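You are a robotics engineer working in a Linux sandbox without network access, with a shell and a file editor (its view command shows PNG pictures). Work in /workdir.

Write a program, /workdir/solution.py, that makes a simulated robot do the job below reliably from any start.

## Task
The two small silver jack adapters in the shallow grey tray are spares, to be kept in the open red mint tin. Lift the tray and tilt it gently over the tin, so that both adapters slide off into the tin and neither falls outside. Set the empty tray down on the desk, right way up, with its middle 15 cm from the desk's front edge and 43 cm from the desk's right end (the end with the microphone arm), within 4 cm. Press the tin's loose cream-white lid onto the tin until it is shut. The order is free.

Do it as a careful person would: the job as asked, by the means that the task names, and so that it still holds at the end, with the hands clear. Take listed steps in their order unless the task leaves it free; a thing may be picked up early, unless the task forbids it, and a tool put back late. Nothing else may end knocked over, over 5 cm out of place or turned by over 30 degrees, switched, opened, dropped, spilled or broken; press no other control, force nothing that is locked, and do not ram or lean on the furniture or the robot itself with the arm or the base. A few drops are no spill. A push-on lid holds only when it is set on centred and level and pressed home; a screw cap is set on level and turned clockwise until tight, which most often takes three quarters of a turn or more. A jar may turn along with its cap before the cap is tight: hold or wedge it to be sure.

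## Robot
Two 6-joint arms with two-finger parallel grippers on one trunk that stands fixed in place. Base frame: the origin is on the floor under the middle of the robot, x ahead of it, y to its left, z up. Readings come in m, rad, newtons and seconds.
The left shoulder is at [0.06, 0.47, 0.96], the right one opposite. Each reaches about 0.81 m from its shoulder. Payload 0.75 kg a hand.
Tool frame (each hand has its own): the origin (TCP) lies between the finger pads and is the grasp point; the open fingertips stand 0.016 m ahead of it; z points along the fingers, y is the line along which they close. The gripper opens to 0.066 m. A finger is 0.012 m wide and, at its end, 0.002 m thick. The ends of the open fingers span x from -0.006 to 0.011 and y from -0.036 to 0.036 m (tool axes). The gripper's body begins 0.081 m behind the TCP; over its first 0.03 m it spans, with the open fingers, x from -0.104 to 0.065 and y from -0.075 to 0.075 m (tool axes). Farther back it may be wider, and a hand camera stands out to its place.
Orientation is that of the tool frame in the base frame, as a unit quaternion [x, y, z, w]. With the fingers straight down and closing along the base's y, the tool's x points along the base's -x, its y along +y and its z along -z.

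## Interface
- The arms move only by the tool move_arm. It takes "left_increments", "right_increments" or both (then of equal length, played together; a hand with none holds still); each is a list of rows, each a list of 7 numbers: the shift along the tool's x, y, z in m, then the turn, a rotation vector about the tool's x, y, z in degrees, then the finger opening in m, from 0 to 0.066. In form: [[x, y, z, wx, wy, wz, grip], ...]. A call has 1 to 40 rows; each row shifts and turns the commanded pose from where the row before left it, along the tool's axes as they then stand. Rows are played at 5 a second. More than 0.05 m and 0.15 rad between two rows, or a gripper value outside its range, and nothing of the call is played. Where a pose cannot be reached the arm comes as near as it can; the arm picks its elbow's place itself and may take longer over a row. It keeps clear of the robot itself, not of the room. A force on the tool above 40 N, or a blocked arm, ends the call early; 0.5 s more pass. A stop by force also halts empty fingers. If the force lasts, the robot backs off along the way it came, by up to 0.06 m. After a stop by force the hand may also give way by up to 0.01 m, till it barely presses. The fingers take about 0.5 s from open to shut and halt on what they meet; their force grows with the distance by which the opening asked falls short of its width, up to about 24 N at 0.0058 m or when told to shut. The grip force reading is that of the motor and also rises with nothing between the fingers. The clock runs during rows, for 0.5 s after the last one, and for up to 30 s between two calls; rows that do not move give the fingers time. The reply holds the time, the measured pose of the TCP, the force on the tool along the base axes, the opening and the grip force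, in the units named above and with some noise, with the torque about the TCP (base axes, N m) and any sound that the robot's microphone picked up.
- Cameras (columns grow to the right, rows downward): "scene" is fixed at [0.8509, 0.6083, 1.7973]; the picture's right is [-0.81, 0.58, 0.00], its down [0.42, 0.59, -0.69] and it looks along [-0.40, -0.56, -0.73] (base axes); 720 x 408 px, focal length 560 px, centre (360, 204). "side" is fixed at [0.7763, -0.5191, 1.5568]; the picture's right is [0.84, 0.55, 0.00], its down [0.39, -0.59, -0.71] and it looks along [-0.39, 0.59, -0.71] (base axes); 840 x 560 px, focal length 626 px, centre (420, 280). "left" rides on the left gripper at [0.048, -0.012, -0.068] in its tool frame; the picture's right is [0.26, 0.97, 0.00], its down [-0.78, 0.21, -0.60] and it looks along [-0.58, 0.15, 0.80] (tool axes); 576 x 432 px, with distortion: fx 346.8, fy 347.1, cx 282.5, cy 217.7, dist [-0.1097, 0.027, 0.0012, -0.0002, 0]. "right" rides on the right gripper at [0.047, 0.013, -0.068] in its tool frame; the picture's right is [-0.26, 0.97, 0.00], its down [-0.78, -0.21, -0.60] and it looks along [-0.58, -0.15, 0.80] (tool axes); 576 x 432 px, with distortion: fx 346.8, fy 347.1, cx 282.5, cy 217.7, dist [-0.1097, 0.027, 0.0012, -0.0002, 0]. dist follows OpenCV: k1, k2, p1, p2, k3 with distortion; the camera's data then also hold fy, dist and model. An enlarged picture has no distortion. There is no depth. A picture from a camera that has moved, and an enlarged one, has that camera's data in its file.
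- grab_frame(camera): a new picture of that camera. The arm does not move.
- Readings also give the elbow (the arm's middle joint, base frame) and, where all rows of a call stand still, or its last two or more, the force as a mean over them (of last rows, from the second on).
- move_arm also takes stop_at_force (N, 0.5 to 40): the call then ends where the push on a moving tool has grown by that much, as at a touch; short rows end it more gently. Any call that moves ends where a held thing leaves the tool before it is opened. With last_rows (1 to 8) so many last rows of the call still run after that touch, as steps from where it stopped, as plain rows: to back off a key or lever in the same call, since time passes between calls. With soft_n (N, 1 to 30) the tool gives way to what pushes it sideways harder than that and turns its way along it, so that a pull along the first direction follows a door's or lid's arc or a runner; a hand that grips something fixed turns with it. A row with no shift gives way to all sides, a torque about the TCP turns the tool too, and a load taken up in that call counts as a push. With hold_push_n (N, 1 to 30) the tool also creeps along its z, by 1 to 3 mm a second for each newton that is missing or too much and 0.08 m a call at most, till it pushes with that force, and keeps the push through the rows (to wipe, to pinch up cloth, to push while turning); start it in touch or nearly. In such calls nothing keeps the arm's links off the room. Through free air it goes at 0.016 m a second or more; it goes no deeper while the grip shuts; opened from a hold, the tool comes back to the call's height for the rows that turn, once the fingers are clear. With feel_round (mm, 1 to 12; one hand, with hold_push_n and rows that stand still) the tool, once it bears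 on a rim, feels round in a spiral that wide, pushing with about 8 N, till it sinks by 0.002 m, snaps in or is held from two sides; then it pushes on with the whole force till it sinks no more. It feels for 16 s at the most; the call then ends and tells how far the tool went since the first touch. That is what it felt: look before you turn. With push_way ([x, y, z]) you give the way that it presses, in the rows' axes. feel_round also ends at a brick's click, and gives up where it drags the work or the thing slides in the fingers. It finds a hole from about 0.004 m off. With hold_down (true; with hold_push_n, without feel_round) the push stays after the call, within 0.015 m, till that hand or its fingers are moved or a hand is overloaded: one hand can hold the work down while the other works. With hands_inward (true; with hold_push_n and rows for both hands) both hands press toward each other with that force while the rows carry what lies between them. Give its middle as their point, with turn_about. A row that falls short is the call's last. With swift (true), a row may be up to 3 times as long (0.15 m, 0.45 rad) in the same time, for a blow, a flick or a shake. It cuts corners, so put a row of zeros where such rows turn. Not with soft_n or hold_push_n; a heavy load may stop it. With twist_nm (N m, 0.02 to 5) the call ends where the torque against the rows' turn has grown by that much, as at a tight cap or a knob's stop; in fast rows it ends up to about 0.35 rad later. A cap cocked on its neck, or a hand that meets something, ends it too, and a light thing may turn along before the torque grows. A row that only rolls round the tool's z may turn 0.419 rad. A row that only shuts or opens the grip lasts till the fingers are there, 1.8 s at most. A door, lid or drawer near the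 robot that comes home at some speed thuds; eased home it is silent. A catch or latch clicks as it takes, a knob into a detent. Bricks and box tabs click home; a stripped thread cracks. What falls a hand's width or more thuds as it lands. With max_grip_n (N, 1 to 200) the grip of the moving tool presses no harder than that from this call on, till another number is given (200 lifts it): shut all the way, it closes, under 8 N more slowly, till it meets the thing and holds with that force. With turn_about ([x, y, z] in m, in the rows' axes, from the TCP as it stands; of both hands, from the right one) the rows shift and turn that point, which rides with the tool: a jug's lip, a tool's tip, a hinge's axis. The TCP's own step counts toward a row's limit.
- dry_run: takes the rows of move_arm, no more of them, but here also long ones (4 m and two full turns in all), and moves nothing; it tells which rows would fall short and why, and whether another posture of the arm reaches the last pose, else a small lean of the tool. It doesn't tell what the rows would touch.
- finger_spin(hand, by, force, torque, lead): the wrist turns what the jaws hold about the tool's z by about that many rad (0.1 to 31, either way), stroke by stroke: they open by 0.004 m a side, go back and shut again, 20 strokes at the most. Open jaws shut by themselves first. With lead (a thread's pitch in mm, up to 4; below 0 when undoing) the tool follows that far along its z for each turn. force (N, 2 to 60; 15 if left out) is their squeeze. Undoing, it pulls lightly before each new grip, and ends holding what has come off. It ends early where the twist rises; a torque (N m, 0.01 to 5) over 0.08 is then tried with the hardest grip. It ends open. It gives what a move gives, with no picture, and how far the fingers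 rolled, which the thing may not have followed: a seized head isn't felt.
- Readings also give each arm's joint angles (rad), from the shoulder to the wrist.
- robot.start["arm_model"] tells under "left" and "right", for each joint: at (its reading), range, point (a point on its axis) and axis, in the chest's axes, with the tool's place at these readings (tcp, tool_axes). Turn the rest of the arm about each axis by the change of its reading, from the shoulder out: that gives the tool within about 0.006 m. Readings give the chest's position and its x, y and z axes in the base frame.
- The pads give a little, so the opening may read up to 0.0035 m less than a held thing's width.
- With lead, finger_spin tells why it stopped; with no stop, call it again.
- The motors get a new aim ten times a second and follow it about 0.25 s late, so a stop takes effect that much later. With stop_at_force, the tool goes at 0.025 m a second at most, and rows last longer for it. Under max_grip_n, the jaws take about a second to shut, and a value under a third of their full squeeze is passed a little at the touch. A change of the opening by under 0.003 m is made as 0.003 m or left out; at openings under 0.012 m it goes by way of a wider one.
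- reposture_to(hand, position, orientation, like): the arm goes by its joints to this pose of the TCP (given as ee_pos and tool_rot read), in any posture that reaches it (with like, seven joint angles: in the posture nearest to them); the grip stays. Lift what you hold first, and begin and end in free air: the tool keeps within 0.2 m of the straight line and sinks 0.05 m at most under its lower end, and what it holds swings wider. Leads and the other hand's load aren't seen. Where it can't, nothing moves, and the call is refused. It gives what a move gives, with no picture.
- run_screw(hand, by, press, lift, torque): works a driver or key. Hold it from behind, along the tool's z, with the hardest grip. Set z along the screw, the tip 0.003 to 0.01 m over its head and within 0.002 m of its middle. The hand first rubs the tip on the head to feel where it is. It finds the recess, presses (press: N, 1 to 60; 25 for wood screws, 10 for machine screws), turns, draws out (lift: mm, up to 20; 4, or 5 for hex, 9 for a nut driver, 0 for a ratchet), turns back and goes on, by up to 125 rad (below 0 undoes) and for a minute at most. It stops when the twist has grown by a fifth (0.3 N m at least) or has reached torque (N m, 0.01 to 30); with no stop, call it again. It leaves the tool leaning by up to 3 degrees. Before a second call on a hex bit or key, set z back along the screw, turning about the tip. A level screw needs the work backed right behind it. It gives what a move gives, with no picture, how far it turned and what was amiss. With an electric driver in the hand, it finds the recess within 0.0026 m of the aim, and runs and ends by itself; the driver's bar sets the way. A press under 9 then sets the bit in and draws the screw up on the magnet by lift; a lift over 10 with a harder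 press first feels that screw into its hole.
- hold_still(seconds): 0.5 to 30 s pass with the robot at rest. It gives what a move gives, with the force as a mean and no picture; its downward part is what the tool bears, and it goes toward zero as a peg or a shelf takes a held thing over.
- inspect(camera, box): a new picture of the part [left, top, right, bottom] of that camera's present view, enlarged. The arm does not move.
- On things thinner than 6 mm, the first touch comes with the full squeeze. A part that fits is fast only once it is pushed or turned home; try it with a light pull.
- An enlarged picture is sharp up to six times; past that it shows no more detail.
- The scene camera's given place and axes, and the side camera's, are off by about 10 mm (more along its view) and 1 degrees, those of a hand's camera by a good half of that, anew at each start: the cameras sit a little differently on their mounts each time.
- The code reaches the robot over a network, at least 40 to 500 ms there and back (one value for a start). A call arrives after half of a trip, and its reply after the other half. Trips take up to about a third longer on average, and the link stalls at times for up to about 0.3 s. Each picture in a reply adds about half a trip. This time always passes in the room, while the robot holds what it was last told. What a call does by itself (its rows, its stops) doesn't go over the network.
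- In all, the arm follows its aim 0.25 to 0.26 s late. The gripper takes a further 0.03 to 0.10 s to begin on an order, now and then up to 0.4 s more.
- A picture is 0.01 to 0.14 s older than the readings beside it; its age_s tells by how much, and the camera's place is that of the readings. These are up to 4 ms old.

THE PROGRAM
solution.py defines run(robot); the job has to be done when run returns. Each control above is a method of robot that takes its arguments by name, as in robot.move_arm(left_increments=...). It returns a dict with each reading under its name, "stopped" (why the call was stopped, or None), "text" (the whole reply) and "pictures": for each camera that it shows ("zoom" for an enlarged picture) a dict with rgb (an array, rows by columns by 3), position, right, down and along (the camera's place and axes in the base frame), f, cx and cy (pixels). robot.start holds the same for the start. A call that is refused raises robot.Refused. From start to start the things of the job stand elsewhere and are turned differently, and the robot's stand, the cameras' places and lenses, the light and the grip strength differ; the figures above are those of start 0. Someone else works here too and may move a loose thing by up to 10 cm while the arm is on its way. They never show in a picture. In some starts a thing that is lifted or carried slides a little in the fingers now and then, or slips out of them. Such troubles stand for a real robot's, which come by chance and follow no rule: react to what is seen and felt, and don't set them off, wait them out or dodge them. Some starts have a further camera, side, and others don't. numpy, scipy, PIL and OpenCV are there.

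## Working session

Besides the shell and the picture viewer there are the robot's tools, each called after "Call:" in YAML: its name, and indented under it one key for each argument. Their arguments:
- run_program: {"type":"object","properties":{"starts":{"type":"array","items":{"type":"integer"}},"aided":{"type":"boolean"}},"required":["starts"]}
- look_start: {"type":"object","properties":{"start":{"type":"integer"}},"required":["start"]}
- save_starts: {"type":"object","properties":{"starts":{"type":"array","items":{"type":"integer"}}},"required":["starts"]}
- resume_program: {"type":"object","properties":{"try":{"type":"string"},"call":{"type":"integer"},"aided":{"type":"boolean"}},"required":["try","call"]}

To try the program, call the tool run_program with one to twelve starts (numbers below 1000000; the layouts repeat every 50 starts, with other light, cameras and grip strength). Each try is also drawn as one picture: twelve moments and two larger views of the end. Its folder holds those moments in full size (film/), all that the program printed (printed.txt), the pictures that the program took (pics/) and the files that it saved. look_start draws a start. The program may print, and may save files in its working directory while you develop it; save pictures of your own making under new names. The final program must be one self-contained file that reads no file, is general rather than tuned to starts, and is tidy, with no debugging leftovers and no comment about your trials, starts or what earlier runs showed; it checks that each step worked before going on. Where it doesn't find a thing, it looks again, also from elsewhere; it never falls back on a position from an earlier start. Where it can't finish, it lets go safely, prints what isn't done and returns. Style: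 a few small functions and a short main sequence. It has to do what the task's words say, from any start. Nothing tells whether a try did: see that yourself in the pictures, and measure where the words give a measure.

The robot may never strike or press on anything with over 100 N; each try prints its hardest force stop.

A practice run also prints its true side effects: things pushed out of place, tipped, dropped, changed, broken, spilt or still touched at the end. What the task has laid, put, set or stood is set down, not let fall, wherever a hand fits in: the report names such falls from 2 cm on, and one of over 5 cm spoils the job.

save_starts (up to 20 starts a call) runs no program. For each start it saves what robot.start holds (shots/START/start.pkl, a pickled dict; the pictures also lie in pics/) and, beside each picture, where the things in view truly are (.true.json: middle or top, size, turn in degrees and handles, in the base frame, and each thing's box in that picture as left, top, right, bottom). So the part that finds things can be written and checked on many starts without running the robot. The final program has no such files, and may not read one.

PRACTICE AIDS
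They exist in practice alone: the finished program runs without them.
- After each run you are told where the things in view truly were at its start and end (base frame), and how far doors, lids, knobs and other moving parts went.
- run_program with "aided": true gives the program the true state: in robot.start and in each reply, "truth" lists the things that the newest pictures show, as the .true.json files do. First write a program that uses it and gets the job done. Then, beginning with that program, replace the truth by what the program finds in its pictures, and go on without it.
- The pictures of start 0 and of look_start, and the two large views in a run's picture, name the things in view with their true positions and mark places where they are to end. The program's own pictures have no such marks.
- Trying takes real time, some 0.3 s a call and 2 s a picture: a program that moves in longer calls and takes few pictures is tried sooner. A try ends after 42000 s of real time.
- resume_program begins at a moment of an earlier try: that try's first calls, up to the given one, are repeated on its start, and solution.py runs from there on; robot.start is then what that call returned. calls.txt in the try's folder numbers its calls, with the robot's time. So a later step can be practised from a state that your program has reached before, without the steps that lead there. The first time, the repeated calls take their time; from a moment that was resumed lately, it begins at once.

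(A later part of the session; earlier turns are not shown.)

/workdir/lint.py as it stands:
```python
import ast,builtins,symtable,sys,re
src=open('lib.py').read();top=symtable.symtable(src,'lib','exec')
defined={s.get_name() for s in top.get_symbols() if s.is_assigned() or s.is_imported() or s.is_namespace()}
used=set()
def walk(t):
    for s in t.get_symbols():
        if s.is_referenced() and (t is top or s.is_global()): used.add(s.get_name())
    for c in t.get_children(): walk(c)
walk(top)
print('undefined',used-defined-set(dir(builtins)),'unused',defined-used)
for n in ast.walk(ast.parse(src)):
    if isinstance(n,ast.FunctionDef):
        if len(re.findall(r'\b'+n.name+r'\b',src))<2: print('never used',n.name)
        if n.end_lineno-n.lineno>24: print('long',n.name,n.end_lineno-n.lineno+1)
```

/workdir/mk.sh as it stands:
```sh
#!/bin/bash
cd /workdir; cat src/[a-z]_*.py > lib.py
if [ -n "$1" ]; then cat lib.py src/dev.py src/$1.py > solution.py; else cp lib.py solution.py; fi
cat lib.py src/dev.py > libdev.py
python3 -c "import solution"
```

```bash
cd /workdir; cat src/b_vision.py; cat src/log.py src/dev.py
```

```text
# ---------------------------------------------------------------- the things' colours and shapes

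def redness(r, g, b):
    return (r - 1.6 * g + 0.6 * np.minimum(b, g)) / (r + 25)


def greyness(r, g, b):
    return (np.minimum(r, b) + 1) / (np.maximum(r, b) + 15)


def whiteness(r, g, b):
    return np.minimum(r, b) / 255


def woodiness(r, g, b):
    return (r - b) / 255


def darkness(r, g, b):
    return -np.log(r + 40)


def ring(length, width, radius, z):
    """The corner points of a level rectangle with rounded corners."""
    angles = np.radians([a + 90 * k for k in range(4) for a in (0, 30, 60, 90)])
    corners = np.repeat([[1, 1], [-1, 1], [-1, -1], [1, -1]], 4, 0)
    middles = corners * [length / 2 - radius, width / 2 - radius]
    return np.c_[middles + radius * np.c_[np.cos(angles), np.sin(angles)], np.full(16, z)]


def solid(length, width, radius, *levels):
    """The points of a rounded block, from an inset and a height for each of its levels."""
    return np.vstack([ring(length - 2 * inset, width - 2 * inset, radius - inset, z)
                      for inset, z in levels])


def loop(points):
    """The edges from each of the points to the next."""
    return list(zip(points, np.roll(points, -1, 0)))


# A shape stands out by a colour measure along the silhouette of one of its hulls, and along the
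# inner edges of its rim. Edges are looked for within ever shorter reaches, in pixels.
# Three weights rank its fits: whole favours those at whose silhouette the colour ends, pull
# those near the guess, and flat those that lie in the plane of the guess.
Shape = namedtuple('Shape', 'name length width height colour hulls rim whole pull flat reaches',
                   defaults=[[], 0, 0, 0, (12, 8, 5, 3, 3)])
TRAY_WALL, TRAY_FLOOR, TIN_WALL = 0.0025, 0.0035, 0.002
TRAY_TOP = ring(0.15, 0.1, 0.005, 0.014)
TRAY_RIM = loop(ring(0.145, 0.095, 0.003, 0.014))
TIN = Shape('tin', 0.065, 0.05, 0.07, redness, [solid(0.065, 0.05, 0.003, (0, 0), (0, 0.07))])
LID = Shape('lid', 0.068, 0.053, 0.012, whiteness, [ring(0.068, 0.053, 0.003, 0.012)])
ADAPTER = Shape('adapter', 0.046, 0.007, 0.009, greyness, [ring(0.046, 0.008, 0.002, 0.005)])
# The tray has four hulls, since its long and its short outer walls may each be lit or dark.
TRAY = Shape('tray', 0.15, 0.1, 0.014, greyness,
             [np.r_[TRAY_TOP, ring(length, width, 0.005, 0)]
              for length, width in product((0.15, 0.1), (0.1, 0.05))], pull=0.04, flat=1)
TILTED_TRAY = TRAY._replace(
    hulls=[solid(0.15, 0.1, 0.005, (0.001, 0), (0, 0.001), (0, 0.014))],
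    rim=TRAY_RIM[11:], whole=0.5, pull=0.1, flat=0, reaches=(24, 16, *TRAY.reaches))
# While the lid is set on, it and the tin are so near that their rounded edges matter.
SHADED_TIN = TIN._replace(
    hulls=[solid(0.065, 0.05, 0.004, (0, 0), (0, 0.0693), (0.0007, 0.07))],
    rim=loop(ring(0.0604, 0.0454, 0.002, 0.0697)), whole=1, flat=2)
HELD_LID = LID._replace(  # without its lower edge, which is dark
    hulls=[solid(0.068, 0.053, 0.003, (0, 0.0024), (0, 0.0093), (0.0008, 0.0112), (0.0027, 0.012))])
AROUND_LID = solid(0.072, 0.057, 0.003, (0, -0.002), (0, 0.014))


# ---------------------------------------------------------------- fitting shapes to pictures

class Picture:
    """A camera's picture with its lens and its pose."""

    def __init__(self, data):
        self.rgb = cv2.GaussianBlur(data['rgb'].astype(np.float32), (0, 0), 0.7)
        axes = np.array([data['right'], data['down'], data['along']]).T
        self.pose = frame(Rotation.from_matrix(axes).as_matrix(), data['position'])
        self.focal = np.array([data['f'], data.get('fy', data['f'])])
        self.centre = np.array([data['cx'], data['cy']]) - 0.5
        self.distortion = data.get('dist', np.zeros(5))

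    def colour(self, measure, hidden=None):
        """The image of a colour measure; NaN behind the hull of the hidden points."""
        image = measure(*cv2.split(self.rgb)).astype(np.float32)
        if hidden is not None:
            cv2.fillConvexPoly(image, cv2.convexHull(np.int32(self.project(hidden))), np.nan)
        return image

    def project(self, points):
        """The pixels at which points of the base frame appear."""
        x, y, z = np.moveaxis(apply(inv(self.pose), points), -1, 0)
        x, y = np.clip([x, y] / np.maximum(z, 1e-6), -1.5, 1.5)
        k1, k2, p1, p2, _ = self.distortion
        r = x * x + y * y
        gain = 1 + k1 * r + k2 * r * r + 2 * (p1 * y + p2 * x)
        return np.stack([x * gain + p2 * r, y * gain + p1 * r], -1) * self.focal + self.centre

    def scale(self, T):
        """Pixels per metre at a pose."""
        return self.focal[0] / max((inv(self.pose) @ T)[2, 3], 0.05)

    def height(self, T):
        """How high the camera is above the plane of a pose."""
        return (inv(T) @ self.pose)[2, 3]


def sample(image, pixels):
    """The image's values at a grid of pixels; NaN outside the image."""
    return cv2.remap(image, pixels.astype(np.float32), None, cv2.INTER_LINEAR,
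                     borderValue=(np.nan,) * 3)


def overhead(picture, measure, plane, xs, ys):
    """A colour measure as seen from above on a plane, with a row for each x."""
    grid = np.stack([*np.meshgrid(xs, ys, indexing='ij'), np.zeros((len(xs), len(ys)))], -1)
    return sample(picture.colour(measure), picture.project(apply(plane, grid)))


def silhouette(picture, hull, T):
    """The edges that bound a hull in the picture, as pairs of points in its own frame."""
    pixels = picture.project(apply(T, hull)).astype(np.float32)
    return loop(hull[cv2.convexHull(pixels, returnPoints=False).ravel()])


def outline(picture, hull, rim, T):
    return silhouette(picture, hull, T) + rim


def tray_edges(picture, T):
    """Where the tray's foot and its bright rim may stand out."""
    foot = [(a, b) for a, b in silhouette(picture, TRAY.hulls[0], T) if a[2] + b[2] == 0]
    return foot + outline(picture, TRAY_TOP, TRAY_RIM, T)


def finger_edges(opening):
    """The edges of both fingers' ends that a hand's camera sees, in the tool frame."""
    corners = np.array([[10.7, 9.3, -1.1], [6.2, 1.9, 18.9], [6.2, -0.1, 18.9],
                        [-3.4, -0.1, 18.9], [-10.8, 1.9, -1.1]]) / 1000 + [0, opening / 2, 0]
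    edges = [(corners[i + 1], corners[i]) for i in (0, 2, 3)]
    return edges + [(b * [1, -1, 1], a * [1, -1, 1]) for a, b in edges]


def trace(picture, edges, T, spacing):
    """Points along the edges and the outward normal of each in the picture."""
    points, ways = [], []
    for a, b in edges:
        count = round(norm(b - a) / spacing)
        points += [a + (b - a) * (k + 0.5) / count for k in range(count)]
        ways += [b - a] * count
    points, ways = np.array(points), np.array(ways)
    way = picture.project(apply(T, points + 0.01 * ways)) - picture.project(apply(T, points))
    return points, way[:, ::-1] * [1, -1] / (norm(way, axis=1, keepdims=True) + 1e-9)


def scan(picture, image, edges, T, span, spacing):
    """For several depths: the best contrast across the edges within the span, and its pose."""
    steps = np.linspace(-span, span, 17)
    points, normals = trace(picture, edges, T, spacing)
    normals = normals * max(0.1 * span * picture.scale(T), 2)
    for depth in np.linspace(-1.2 * span, 1.2 * span, 7):
        shifts = np.array(list(product(steps, steps, [depth]))) @ picture.pose[:3, :3].T
        pixels = picture.project(apply(T, points) + shifts[:, None])
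        contrast = sample(image, pixels - normals) - sample(image, pixels + normals)
        scores = np.clip(np.nan_to_num(contrast), -0.2, 0.2).mean(1)
        yield scores.max(), shift(*shifts[scores.argmax()]) @ T


def best_poses(scans, count):
    """The poses with the highest contrasts in some scans."""
    found = [pair for pairs in scans for pair in pairs]
    return [T for _, T in sorted(found, key=lambda pair: -pair[0])[:count]]


def nearest_edges(image, pixels, normals, reach):
    """Where the image falls most steeply along each normal, and how far to trust that."""
    steps = np.arange(-reach - 3, reach + 3.1, 0.5)
    profiles = sample(image, pixels[:, None] + steps[:, None] * normals[:, None])
    slopes = np.nan_to_num(-2 * gaussian_filter1d(profiles, 1.5, order=1, mode='nearest'))
    k = 6 + np.argmax(slopes[:, 6:-6] * (1 - 0.4 * (steps[6:-6] / reach) ** 2), 1)
    a, b, c = (slopes[np.arange(len(k)), k + i] for i in (-1, 0, 1))
    offsets = steps[k] + np.clip(0.25 * (a - c) / np.minimum(a - 2 * b + c, -1e-9), -0.5, 0.5)
    return pixels + offsets[:, None] * normals, (b > 0.015) * np.clip(b / 0.05, 0, 1)


def refine(picture, image, edges_at, T, spacing, leeway, reaches=TIN.reaches):
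    """Fit a pose to the image's edges. Returns it and the share of edge points that agree."""
    def misfit(x):
        return ((picture.project(apply(T @ twist(x), points)) - found) * normals).sum(1)

    prior, x = np.diag(np.array(leeway) ** -2.0), np.zeros(6)
    for reach in reaches:
        points, normals = trace(picture, edges_at(T @ twist(x)), T @ twist(x), spacing)
        pixels = picture.project(apply(T @ twist(x), points))
        found, trust = nearest_edges(image, pixels, normals, reach)
        for _ in range(4):
            r = misfit(x)
            J = np.array([(misfit(x + 1e-5 * e) - r) / 1e-5 for e in np.eye(6)])
            weighted = J * trust / (1 + (4 * r / reach) ** 2) ** 2 / (reach / 2) ** 2
            x = x - np.linalg.solve(weighted @ J.T + prior, weighted @ r + prior @ x)
    return T @ twist(x), np.mean(trust / (1 + (misfit(x) / 1.5) ** 4))


def wholeness(picture, image, shape, T):
    """From -1 to 1: how far the shape's colour ends at its silhouette."""
    points, normals = trace(picture, silhouette(picture, shape.hulls[0], T), T, shape.length / 48)
    steps = np.array([-1.5, 1.5, 3, 5, 7, 9])[:, None, None] / 1000 * picture.scale(T)
    inside, *outside = sample(image, picture.project(apply(T, points)) + steps * normals)
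    return np.clip(np.nan_to_num(inside - np.fmax.reduce(outside)) / 0.15, -1, 1).mean()


def fit(picture, shape, guess, span, turns=(0,), axis='z', sway=0.08, hidden=None, shown=0.2):
    """The pose of a shape near a guess, and the share of its outline in view that agrees.

    The guess is shifted by up to the span, turned about the axis by each of the turns and
    swayed by about that many rad. What lies behind the hull of the hidden points is left out.
    At least the share shown of the outline counts as in view.
    """
    image, spacing = picture.colour(shape.colour, hidden), shape.length / 12
    leeway, fits = (0.03, 0.03, 0.03, sway, sway, sway), []
    for hull in shape.hulls:
        edges_at = partial(outline, picture, hull, shape.rim)
        scans = (scan(picture, image, edges_at(T), T, span, spacing)
                 for T in (guess @ turn(axis, angle) for angle in turns))
        fits += [refine(picture, image, edges_at, T, spacing / 4, leeway, shape.reaches)
                 for T in best_poses(scans, 4 + 3 * len(turns[:4]))]
    if shape is TRAY:
        image, edges_at = picture.colour(whiteness), partial(tray_edges, picture)
        fits = [refine(picture, image, edges_at, T, spacing / 4, leeway, reaches)
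                for T, _ in fits for reaches in (shape.reaches, shape.reaches[2:])]
    merits = [seen + shape.whole * wholeness(picture, image, shape, T)
              - shape.pull * (norm((T - guess)[:3, 3]) / span) ** 2
              - shape.flat * ((picture.height(T) - picture.height(guess)) / 0.06) ** 2
              for T, seen in fits]
    T, seen = fits[np.argmax(merits)]
    points, _ = trace(picture, edges_at(T), T, spacing / 4)
    in_view = np.isfinite(sample(image, picture.project(apply(T, [points])))).mean()
    return T, seen / max(in_view, shown)


def fit_fingers(picture, tool, opening):
    """The tool's pose as its own camera sees it, and the share of the fingers' edges seen."""
    image, edges = picture.colour(darkness), finger_edges(opening)
    scans = (scan(picture, image, edges, shift(*depth * picture.pose[:3, 2]) @ tool, 0.016, 0.002)
             for depth in (-0.022, 0, 0.022))
    leeway = 0.005, 0.005, 0.008, 0.006, 0.006, 0.008
    fits = [refine(picture, image, lambda T: edges, T, 0.001, leeway)
            for T in best_poses(scans, 3)]
    return max(fits, key=lambda pair: pair[1])


# ---------------------------------------------------------------- spotting things in pictures

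def standing_out(image, cell, shape, ray, angle):
    """For each cell of an overhead image: how a shape there, seen along a ray, stands out."""
    hull, grid = shape.hulls[0], np.mgrid[-40:41, -40:41]
    leaning = np.outer(hull[:, 2] - hull[:, 2].mean(), ray / ray[2])
    corners = apply(turn('z', angle), hull) - leaning
    polygon = cv2.convexHull(np.int32(corners[:, 1::-1] / cell + 40.5))
    inside = cv2.fillConvexPoly(np.zeros((81, 81)), polygon, 1)
    rim = cv2.dilate(inside, np.ones((9, 9))) - inside
    x, y = np.tensordot(turn('z', -angle)[:2, :2] / [[shape.length], [shape.width]], grid, 1)
    masks = [inside] + [rim * (a > np.abs(b)) for a, b in ((x, y), (-x, y), (y, x), (-y, x))]
    middle, *sides = (cv2.filter2D(image, -1, mask / mask.sum()) for mask in masks)
    return 2 * middle - np.mean(sides, 0) - np.max(sides, 0)


def spots(picture, shape, near, radius, cell=0.003):
    """The likeliest poses of a shape that stands in the plane of near, within a radius of it."""
    steps = np.arange(-radius - 0.1, radius + 0.1, cell)
    plane = shift(*near[:3, 3]) @ shift(z=shape.hulls[0][:, 2].mean())
    image = overhead(picture, shape.colour, plane, steps, steps)
    way = np.hypot(steps[:, None], steps) / radius
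    free = ~np.isnan(image) & (way < 1)
    image = np.nan_to_num(image, nan=np.nanmedian(np.r_[image.ravel(), 0]))
    ray, peaks = (plane - picture.pose)[:3, 3], {}
    scores = np.array([standing_out(image, cell, shape, ray, a) for a in range(0, 180, 10)])
    while len(peaks) < 3 and np.max(free * scores) > 0:
        k, i, j = np.unravel_index(np.argmax(free * scores), scores.shape)
        peaks[steps[i], steps[j], 10 * k] = scores[k, i, j] * (1 - 0.3 * way[i, j] ** 2)
        free &= np.hypot(steps[:, None] - steps[i], steps - steps[j]) > 0.8 * shape.length
    return [shift(*near[:3, 3]) @ shift(x, y) @ turn('z', angle)
            for x, y, angle in sorted(peaks, key=peaks.get, reverse=True)]


def reddish_below(picture, lid):
    """Whether wood or the tin shows under a lid's edge, and not the sides of a white box."""
    below = solid(TIN.length, TIN.width, 0.015, (0, -0.01), (0, -0.02), (0, -0.03))
    image = picture.colour(redness, hidden=apply(lid, AROUND_LID))
    return np.nansum(np.sign(sample(image, picture.project(apply(lid, [below]))) - 0.09)) > 0


def spot_adapter(picture, near, radius):
    """The pose of a small bright bar that has bare wood all round it, within a radius of near."""
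    steps, origin = np.arange(-radius - 0.04, radius + 0.04, 0.001), shift(*near[:3, 3])
    plane = origin @ shift(z=0.005)
    image, wood = (np.nan_to_num(overhead(picture, measure, plane, steps, steps))
                   for measure in (ADAPTER.colour, woodiness))
    bars = np.uint8(cv2.morphologyEx(image, cv2.MORPH_TOPHAT, np.ones((21, 21))) > 0.15)
    bars = cv2.morphologyEx(bars, cv2.MORPH_CLOSE, np.ones((5, 5)))
    for contour in cv2.findContours(bars, cv2.RETR_EXTERNAL, cv2.CHAIN_APPROX_NONE)[0]:
        middle, sides, angle = cv2.minAreaRect(contour)
        y, x = steps[0] + 0.001 * np.array(middle)
        if 27 < max(sides) < 56 and 5 < min(sides) < 14 and np.hypot(x, y) < radius:
            box = np.int32(cv2.boxPoints((middle, np.add(sides, 16), angle)))
            rim = cv2.polylines(np.zeros_like(bars), [box], True, 1) > 0
            inside = cv2.fillPoly(np.zeros_like(bars), [contour], 1) > 0
            bare = (wood[rim] > 0.2) & (image[rim] < 0.64)
            if np.percentile(image[inside], 80) > 0.68 and bare.mean() > 0.75:
                angle = 90 * (sides[0] > sides[1]) - angle
                return facing(origin @ shift(x, y) @ turn('z', angle), near)
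    raise Trouble('no adapter is seen on the desk')


def desk_corner(picture, tray):
    """The desk's front right corner, x pointing away, seen in the plane that the tray lies on."""
    xs, ys, edges = np.arange(-0.35, -0.04, 0.002), np.arange(-0.35, 0.1, 0.002), []
    for angle in np.arange(-9, 9.1, 0.5):
        plane = tray @ turn('z', angle - heading(tray))
        light = overhead(picture, lambda r, g, b: np.log(g + 10), plane, xs, ys)
        wood = overhead(picture, woodiness, plane, xs, ys) > 0.2
        rise = np.nan_to_num((light[4:] - light[:-4]) * wood[4:]).mean(1)
        edges.append((rise.max(), plane @ shift(xs[2 + rise.argmax()])))
    rise, front = max(edges, key=lambda edge: edge[0])
    xs, ys = np.arange(0.01, 0.035, 0.002), np.arange(-0.75, 0, 0.002)
    strip = overhead(picture, redness, front, xs, ys).mean(0)
    on_desk = binary_opening(strip > 0.55 * np.percentile(np.nan_to_num(strip), 90), np.ones(5))
    end = on_desk.argmax()
    if rise < 0.33 or end < 6 or np.isnan(strip[end - 6]):
        raise Trouble('the edges of the desk are not seen')
    return front @ shift(y=ys[end] - 0.014)  # the wood's colour ends short of the desk's end


def adapters_along(picture, tray):
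    """The x of the adapter toward the tray's -y and of the other one; None if it is empty."""
    xs, ys = np.arange(-0.066, 0.066, 0.001), np.arange(-0.046, 0.046, 0.001)
    image = np.nan_to_num(overhead(picture, darkness, tray @ shift(z=0.008), xs, ys))
    lines = np.uint8(cv2.morphologyEx(image, cv2.MORPH_TOPHAT, np.ones((9, 9))) > 0.13)
    blob = cv2.morphologyEx(lines, cv2.MORPH_CLOSE, np.ones((9, 9)), borderValue=0)
    blob = cv2.morphologyEx(blob, cv2.MORPH_OPEN, np.ones((5, 5)), borderValue=0)
    x = xs[np.nonzero(blob.T)[1]]
    return [half.mean() for half in np.array_split(x, 2)] if len(x) > 80 else None


def holds_two(picture, tin):
    """Whether there are more narrow dark marks on the tin's floor than one adapter can cover."""
    xs, ys = np.linspace(-0.029, 0.029, 59), np.linspace(-0.021, 0.021, 43)
    image = overhead(picture, lambda r, g, b: -np.log(b + 25), tin @ shift(z=0.005), xs, ys)
    disc = cv2.getStructuringElement(cv2.MORPH_ELLIPSE, (11, 11))
    marks = cv2.morphologyEx(np.pad(np.nan_to_num(image), 11), cv2.MORPH_TOPHAT, disc) > 0.4
    bars = (np.int32(cv2.boxPoints(((30.5, 30.5), (12, 52), angle))) for angle in range(0, 180, 5))
    return all(marks.sum() - cv2.filter2D(1.0 * marks, -1, cover).max() > 25
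               for cover in (cv2.fillConvexPoly(np.zeros((61, 61)), bar, 1) for bar in bars))


def red_unchanged(before, after):
    """The share of a picture's red pixels that are about as bright in a later one."""
    change = np.log((after.rgb[..., 0] + 10) / (before.rgb[..., 0] + 10))
    return np.mean(np.abs(change[before.colour(redness) > 0.3]) < 0.3)



import sys,traceback,time
_fit,_marks,_run,_corner,_refine=fit,adapters_along,run,desk_corner,refine
OUT=open('trace.txt','w')
def say(*a): print(TRUTH.get('call'),*a,file=OUT,flush=True)
def mm(v): return ','.join('%.0f'%(x*1000) for x in v)
def show(T): return mm(T[:3,3])+'/'+','.join('%.0f'%a for a in Rotation.from_matrix(T[:3,:3]).as_euler('xyz',degrees=True))
def fit(picture,shape,guess,span=0.02,turns=(0,),axis='z',sway=0.08,hidden=None,shown=0.2):
    T,q=_fit(picture,shape,guess,span,turns,axis,sway,hidden,shown)
    f=sys._getframe(3);tag=f.f_code.co_name if f.f_code.co_name!='find' else f.f_back.f_code.co_name
    name='tilted' if shape is TILTED_TRAY else shape.name
    keep(tag,picture,T=T,shape=name,seen=q,guess=guess,span=span,turns=turns,sway=sway,hidden=hidden,call=TRUTH['call'])
    try: t=true(shape.name);e='E %s/%.0f'%(mm(apply(T,(0,0,shape.height/2))-apply(t,(0,0,shape.height/2))),heading(inv(facing(t,T))@T))
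    except Exception: e=''
    say('#%d'%(len(LOG)-1),tag,name,'%.2f'%q,show(T),'G',mm((T-guess)[:3,3]),e)
    return T,q
_fingers=fit_fingers
def fit_fingers(picture,tool,opening):
    T,q=_fingers(picture,tool,opening)
    keep('cal',picture,seen=q,tool=T);say('#%d'%(len(LOG)-1),'cal %.2f'%q,mm((inv(picture.pose)@tool-inv(picture.pose)@T)[:3,3]))
    return T,q
def probe(eye,angle):
    t=eye.robot.grab_frame(camera='left').get('truth')
    if not t: return
    g=lambda n:[x for x in t if x['name']==n]
    if not(g('mint tin') and g('badge blank tray')): return
    tin=facing(true('tin',t),WORK);tr_=g('badge blank tray')[0];th=tr_['tilt'];c=apply(inv(tin),tr_['centre']);R=turn('x',-th)
    lip=c+apply(R,(0,.0475,.007));low=c[2]+min(apply(R,(0,.05,.007))[2],apply(R,(0,.05,-.007))[2])-.07
    say('POUR',angle,th,'tin',mm(tin[:2,3]),'lip',mm(lip[:2]),'gap',mm([low]),'ad',[mm(apply(inv(tin),x['centre'])) for x in g('jack adapter')])
_bar=spot_adapter
def spot_adapter(picture,near,radius):
    try: T=_bar(picture,near,radius)
    except Trouble: keep('bar',picture);say('#%d'%(len(LOG)-1),'bar none');raise
    keep('bar',picture,T=T,shape='adapter');say('#%d'%(len(LOG)-1),'bar',show(T));return T
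def adapters_along(picture,tray):
    m=_marks(picture,tray);keep('marks',picture,T=tray,shape='tray',seen=m[0] if m else 0);say('#%d'%(len(LOG)-1),'marks',m and mm(m));return m
_below=reddish_below
def reddish_below(picture,lid):
    r=_below(picture,lid);keep('below',picture,T=lid,shape='lid',seen=r);say('#%d'%(len(LOG)-1),'below',r);return r
_red=red_unchanged
def red_unchanged(a,b):
    r=_red(a,b);say('red_unchanged %.2f'%r);return r
_rings=holds_two
def holds_two(picture,tin):
    n=_rings(picture,tin);keep('above',picture,T=tin,shape='tin',seen=n);say('#%d'%(len(LOG)-1),'rings',n);return n
_sight=sight
def sight(arm,shape,guess,least,span=0.02,**o):
    if shape is TILTED_TRAY: probe(arm,sys._getframe(1).f_locals['angle'])
    return _sight(arm,shape,guess,least,span,**o)
def desk_corner(picture,tray):
    keep('desk',picture,T=tray,shape='tray');return _corner(picture,tray)
def wrap(cls,name,after=None):
    f=getattr(cls,name)
    def g(s,*a,**k):
        try: r=f(s,*a,**k)
        except Trouble as t: say(name,'TROUBLE',t);raise
        if after: after(s,r,*a,**k)
        return r
    g.__name__=name;setattr(cls,name,g)
def state():
    return [(n,mm(true(n)[:3,3]),round(heading(true(n)))) for n in('tin','lid') if NAMES[n] in TRUTH['all']]
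wrap(Arm,'touch_down',lambda s,r,goal,*a:say('touch',s.side,mm((s.pose-goal)[:3,3]),round(s.reading[s.side+'_contact_force'][2])))
wrap(Arm,'grip',lambda s,r,w:say('grip',s.side,s.width))
wrap(Arm,'press',lambda s,r:say('press',s.reading['stopped']))
MOV=open('moves.txt','w')
def mv(s,r,*a,**k):
    f=sys._getframe(3);n=f.f_code.co_name+'<'+f.f_back.f_code.co_name+'<'+f.f_back.f_back.f_code.co_name
    print(TRUTH['call'],s.side[0],n,'pose',','.join('%.1f'%(x*1000) for x in s.pose[:3,3]),'cmd-pose',mm((s.command-s.pose)[:3,3]),'F',np.round(s.reading[s.side+'_contact_force']).astype(int).tolist(),'q',np.degrees(s.reading[s.side+'_joint angles']).round().astype(int).tolist(),'lag',s.lag.round(1).tolist(),'w',s.width,file=MOV,flush=True)
wrap(Arm,'move',mv)
wrap(Arm,'anchor',lambda s,r:say('ANCHOR',s.side,mm(s.pose[:3,3]),mm((s.command-s.pose)[:3,3]),sys._getframe(6).f_code.co_name))
_move=Arm.move
def move(s,*poses,**k):
    if s.side=='right' and poses and 'studio desk' in TRUTH['all']:
        P=[s.command,*poses];way=[T for A,B in zip(P,P[1:]) for T in between(A,B,.02)]
        g=cdist(np.vstack([forearm('right',T) for T in way]),MICROPHONE+np.r_[TRUTH['all']['studio desk']['top']]-(.18,.172,0)).min()
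        if g<.088: say('MIC',round(g*1000),sys._getframe(1).f_code.co_name)
    return _move(s,*poses,**k)
Arm.move=move
wrap(Job,'take',lambda s,r,shape,p:say('took',shape.name,r[0].side,'lean %.0f'%(180-tilt(r[0].grasp)),'to',show(r[0].way[-1]) if r[0].way else ''))
def deskrel(): return mm(true('tray')[:2,3]-np.array(TRUTH['all']['studio desk']['top'][:2])+[.18,.72]) if 'studio desk' in TRUTH['all'] else ''
wrap(Job,'view_desk',lambda s,r,*a:say('DESK',a[1:],'tray rel',show(inv(r[1])@r[0]),'true',deskrel()))
wrap(Job,'examine_tray',lambda s,r:say('TRAY miss',s.goal is not None and show(inv(s.goal)@s.at['tray']),'true',deskrel()))
wrap(Job,'attempt',lambda s,r,step,*a:say('==== STEP',step.__name__,r,state()))
def lidprobe(s,r,*a):
    t=s.arms['left'].robot.grab_frame(camera='left').get('truth')
    if t:
        try: say('LIDON',show(inv(facing(true('tin',t),WORK))@facing(true('lid',t),WORK)))
        except Exception: pass
wrap(Job,'set_lid',lidprobe)
wrap(Arm,'play',lambda s,r,*a: r and say('STOP',s.side,'elbow %.0f'%s.joints[2],r[:80]))
def run(robot):
    try: _run(Spy(robot))
    finally: dump()


# ---- dev
import pickle
np.set_printoptions(precision=4,suppress=True,linewidth=200)
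LOG=[];TRUTH={}
def show(T): return 'mm %s deg %s'%((T[:3,3]*1000).round(1),Rotation.from_matrix(T[:3,:3]).as_euler('xyz',degrees=True).round(1))
NAMES={'tin':'mint tin','lid':'mint tin lid','tray':'badge blank tray'}
def true(n,truth=None):
    t=[t for t in (truth or TRUTH['all'].values()) if t['name']==NAMES.get(n,n)][0]
    return shift(*(np.array(t['centre'])-[0,0,t['size'][2]/2]))@turn('z',t['yaw'])
class Spy:
    def __init__(s,robot):
        s.robot=robot;s.start=robot.start;s.Refused=robot.Refused;TRUTH['all']={};s.note(robot.start);s.n=0
    def note(s,r):
        for t in r.get('truth') or []: TRUTH['all'][t['name']]=t
        if r.get('truth'): TRUTH['last']=r['truth']
        for k,p in (r.get('pictures') or {}).items(): TRUTH['pic']=p
        TRUTH['time']=r.get('time_s')
        for line in r.get('text','').split('\n'):
            if 'say' in globals() and any(w in line.lower() for w in ('click','thud','sound','heard','slip')): say('SOUND',line[:200])
    def __getattr__(s,k):
        f=getattr(s.robot,k)
        def g(**a):
            r=f(**a);s.note(r);s.n+=1;TRUTH['call']=s.n;return r
        return g
def keep(tag,picture,**k): LOG.append(dict(tag=tag,pic=TRUTH['pic'],pose=picture.pose,truth=dict(TRUTH['all']),last=TRUTH.get('last'),**k))
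def dump():
    for e in LOG: e['pic']=dict(e['pic'],rgb=None,jpg=cv2.imencode('.jpg',e['pic']['rgb'],[cv2.IMWRITE_JPEG_QUALITY,97,cv2.IMWRITE_JPEG_SAMPLING_FACTOR,cv2.IMWRITE_JPEG_SAMPLING_FACTOR_444])[1])
    pickle.dump(LOG,open('log.pkl','wb'))
def tr(robot,names=('mint tin','mint tin lid'),cam='scene'):
    t=robot.grab_frame(camera=cam)['truth']
    print('TRUTH',[(x['name'][-4:],x['centre'],x['yaw'],x['tilt']) for x in t if x['name'] in names]);return t
```

```bash
cd /workdir; ./mk.sh log; python3 lint.py
```

```text
undefined set() unused {'run'}
long fit 27
```

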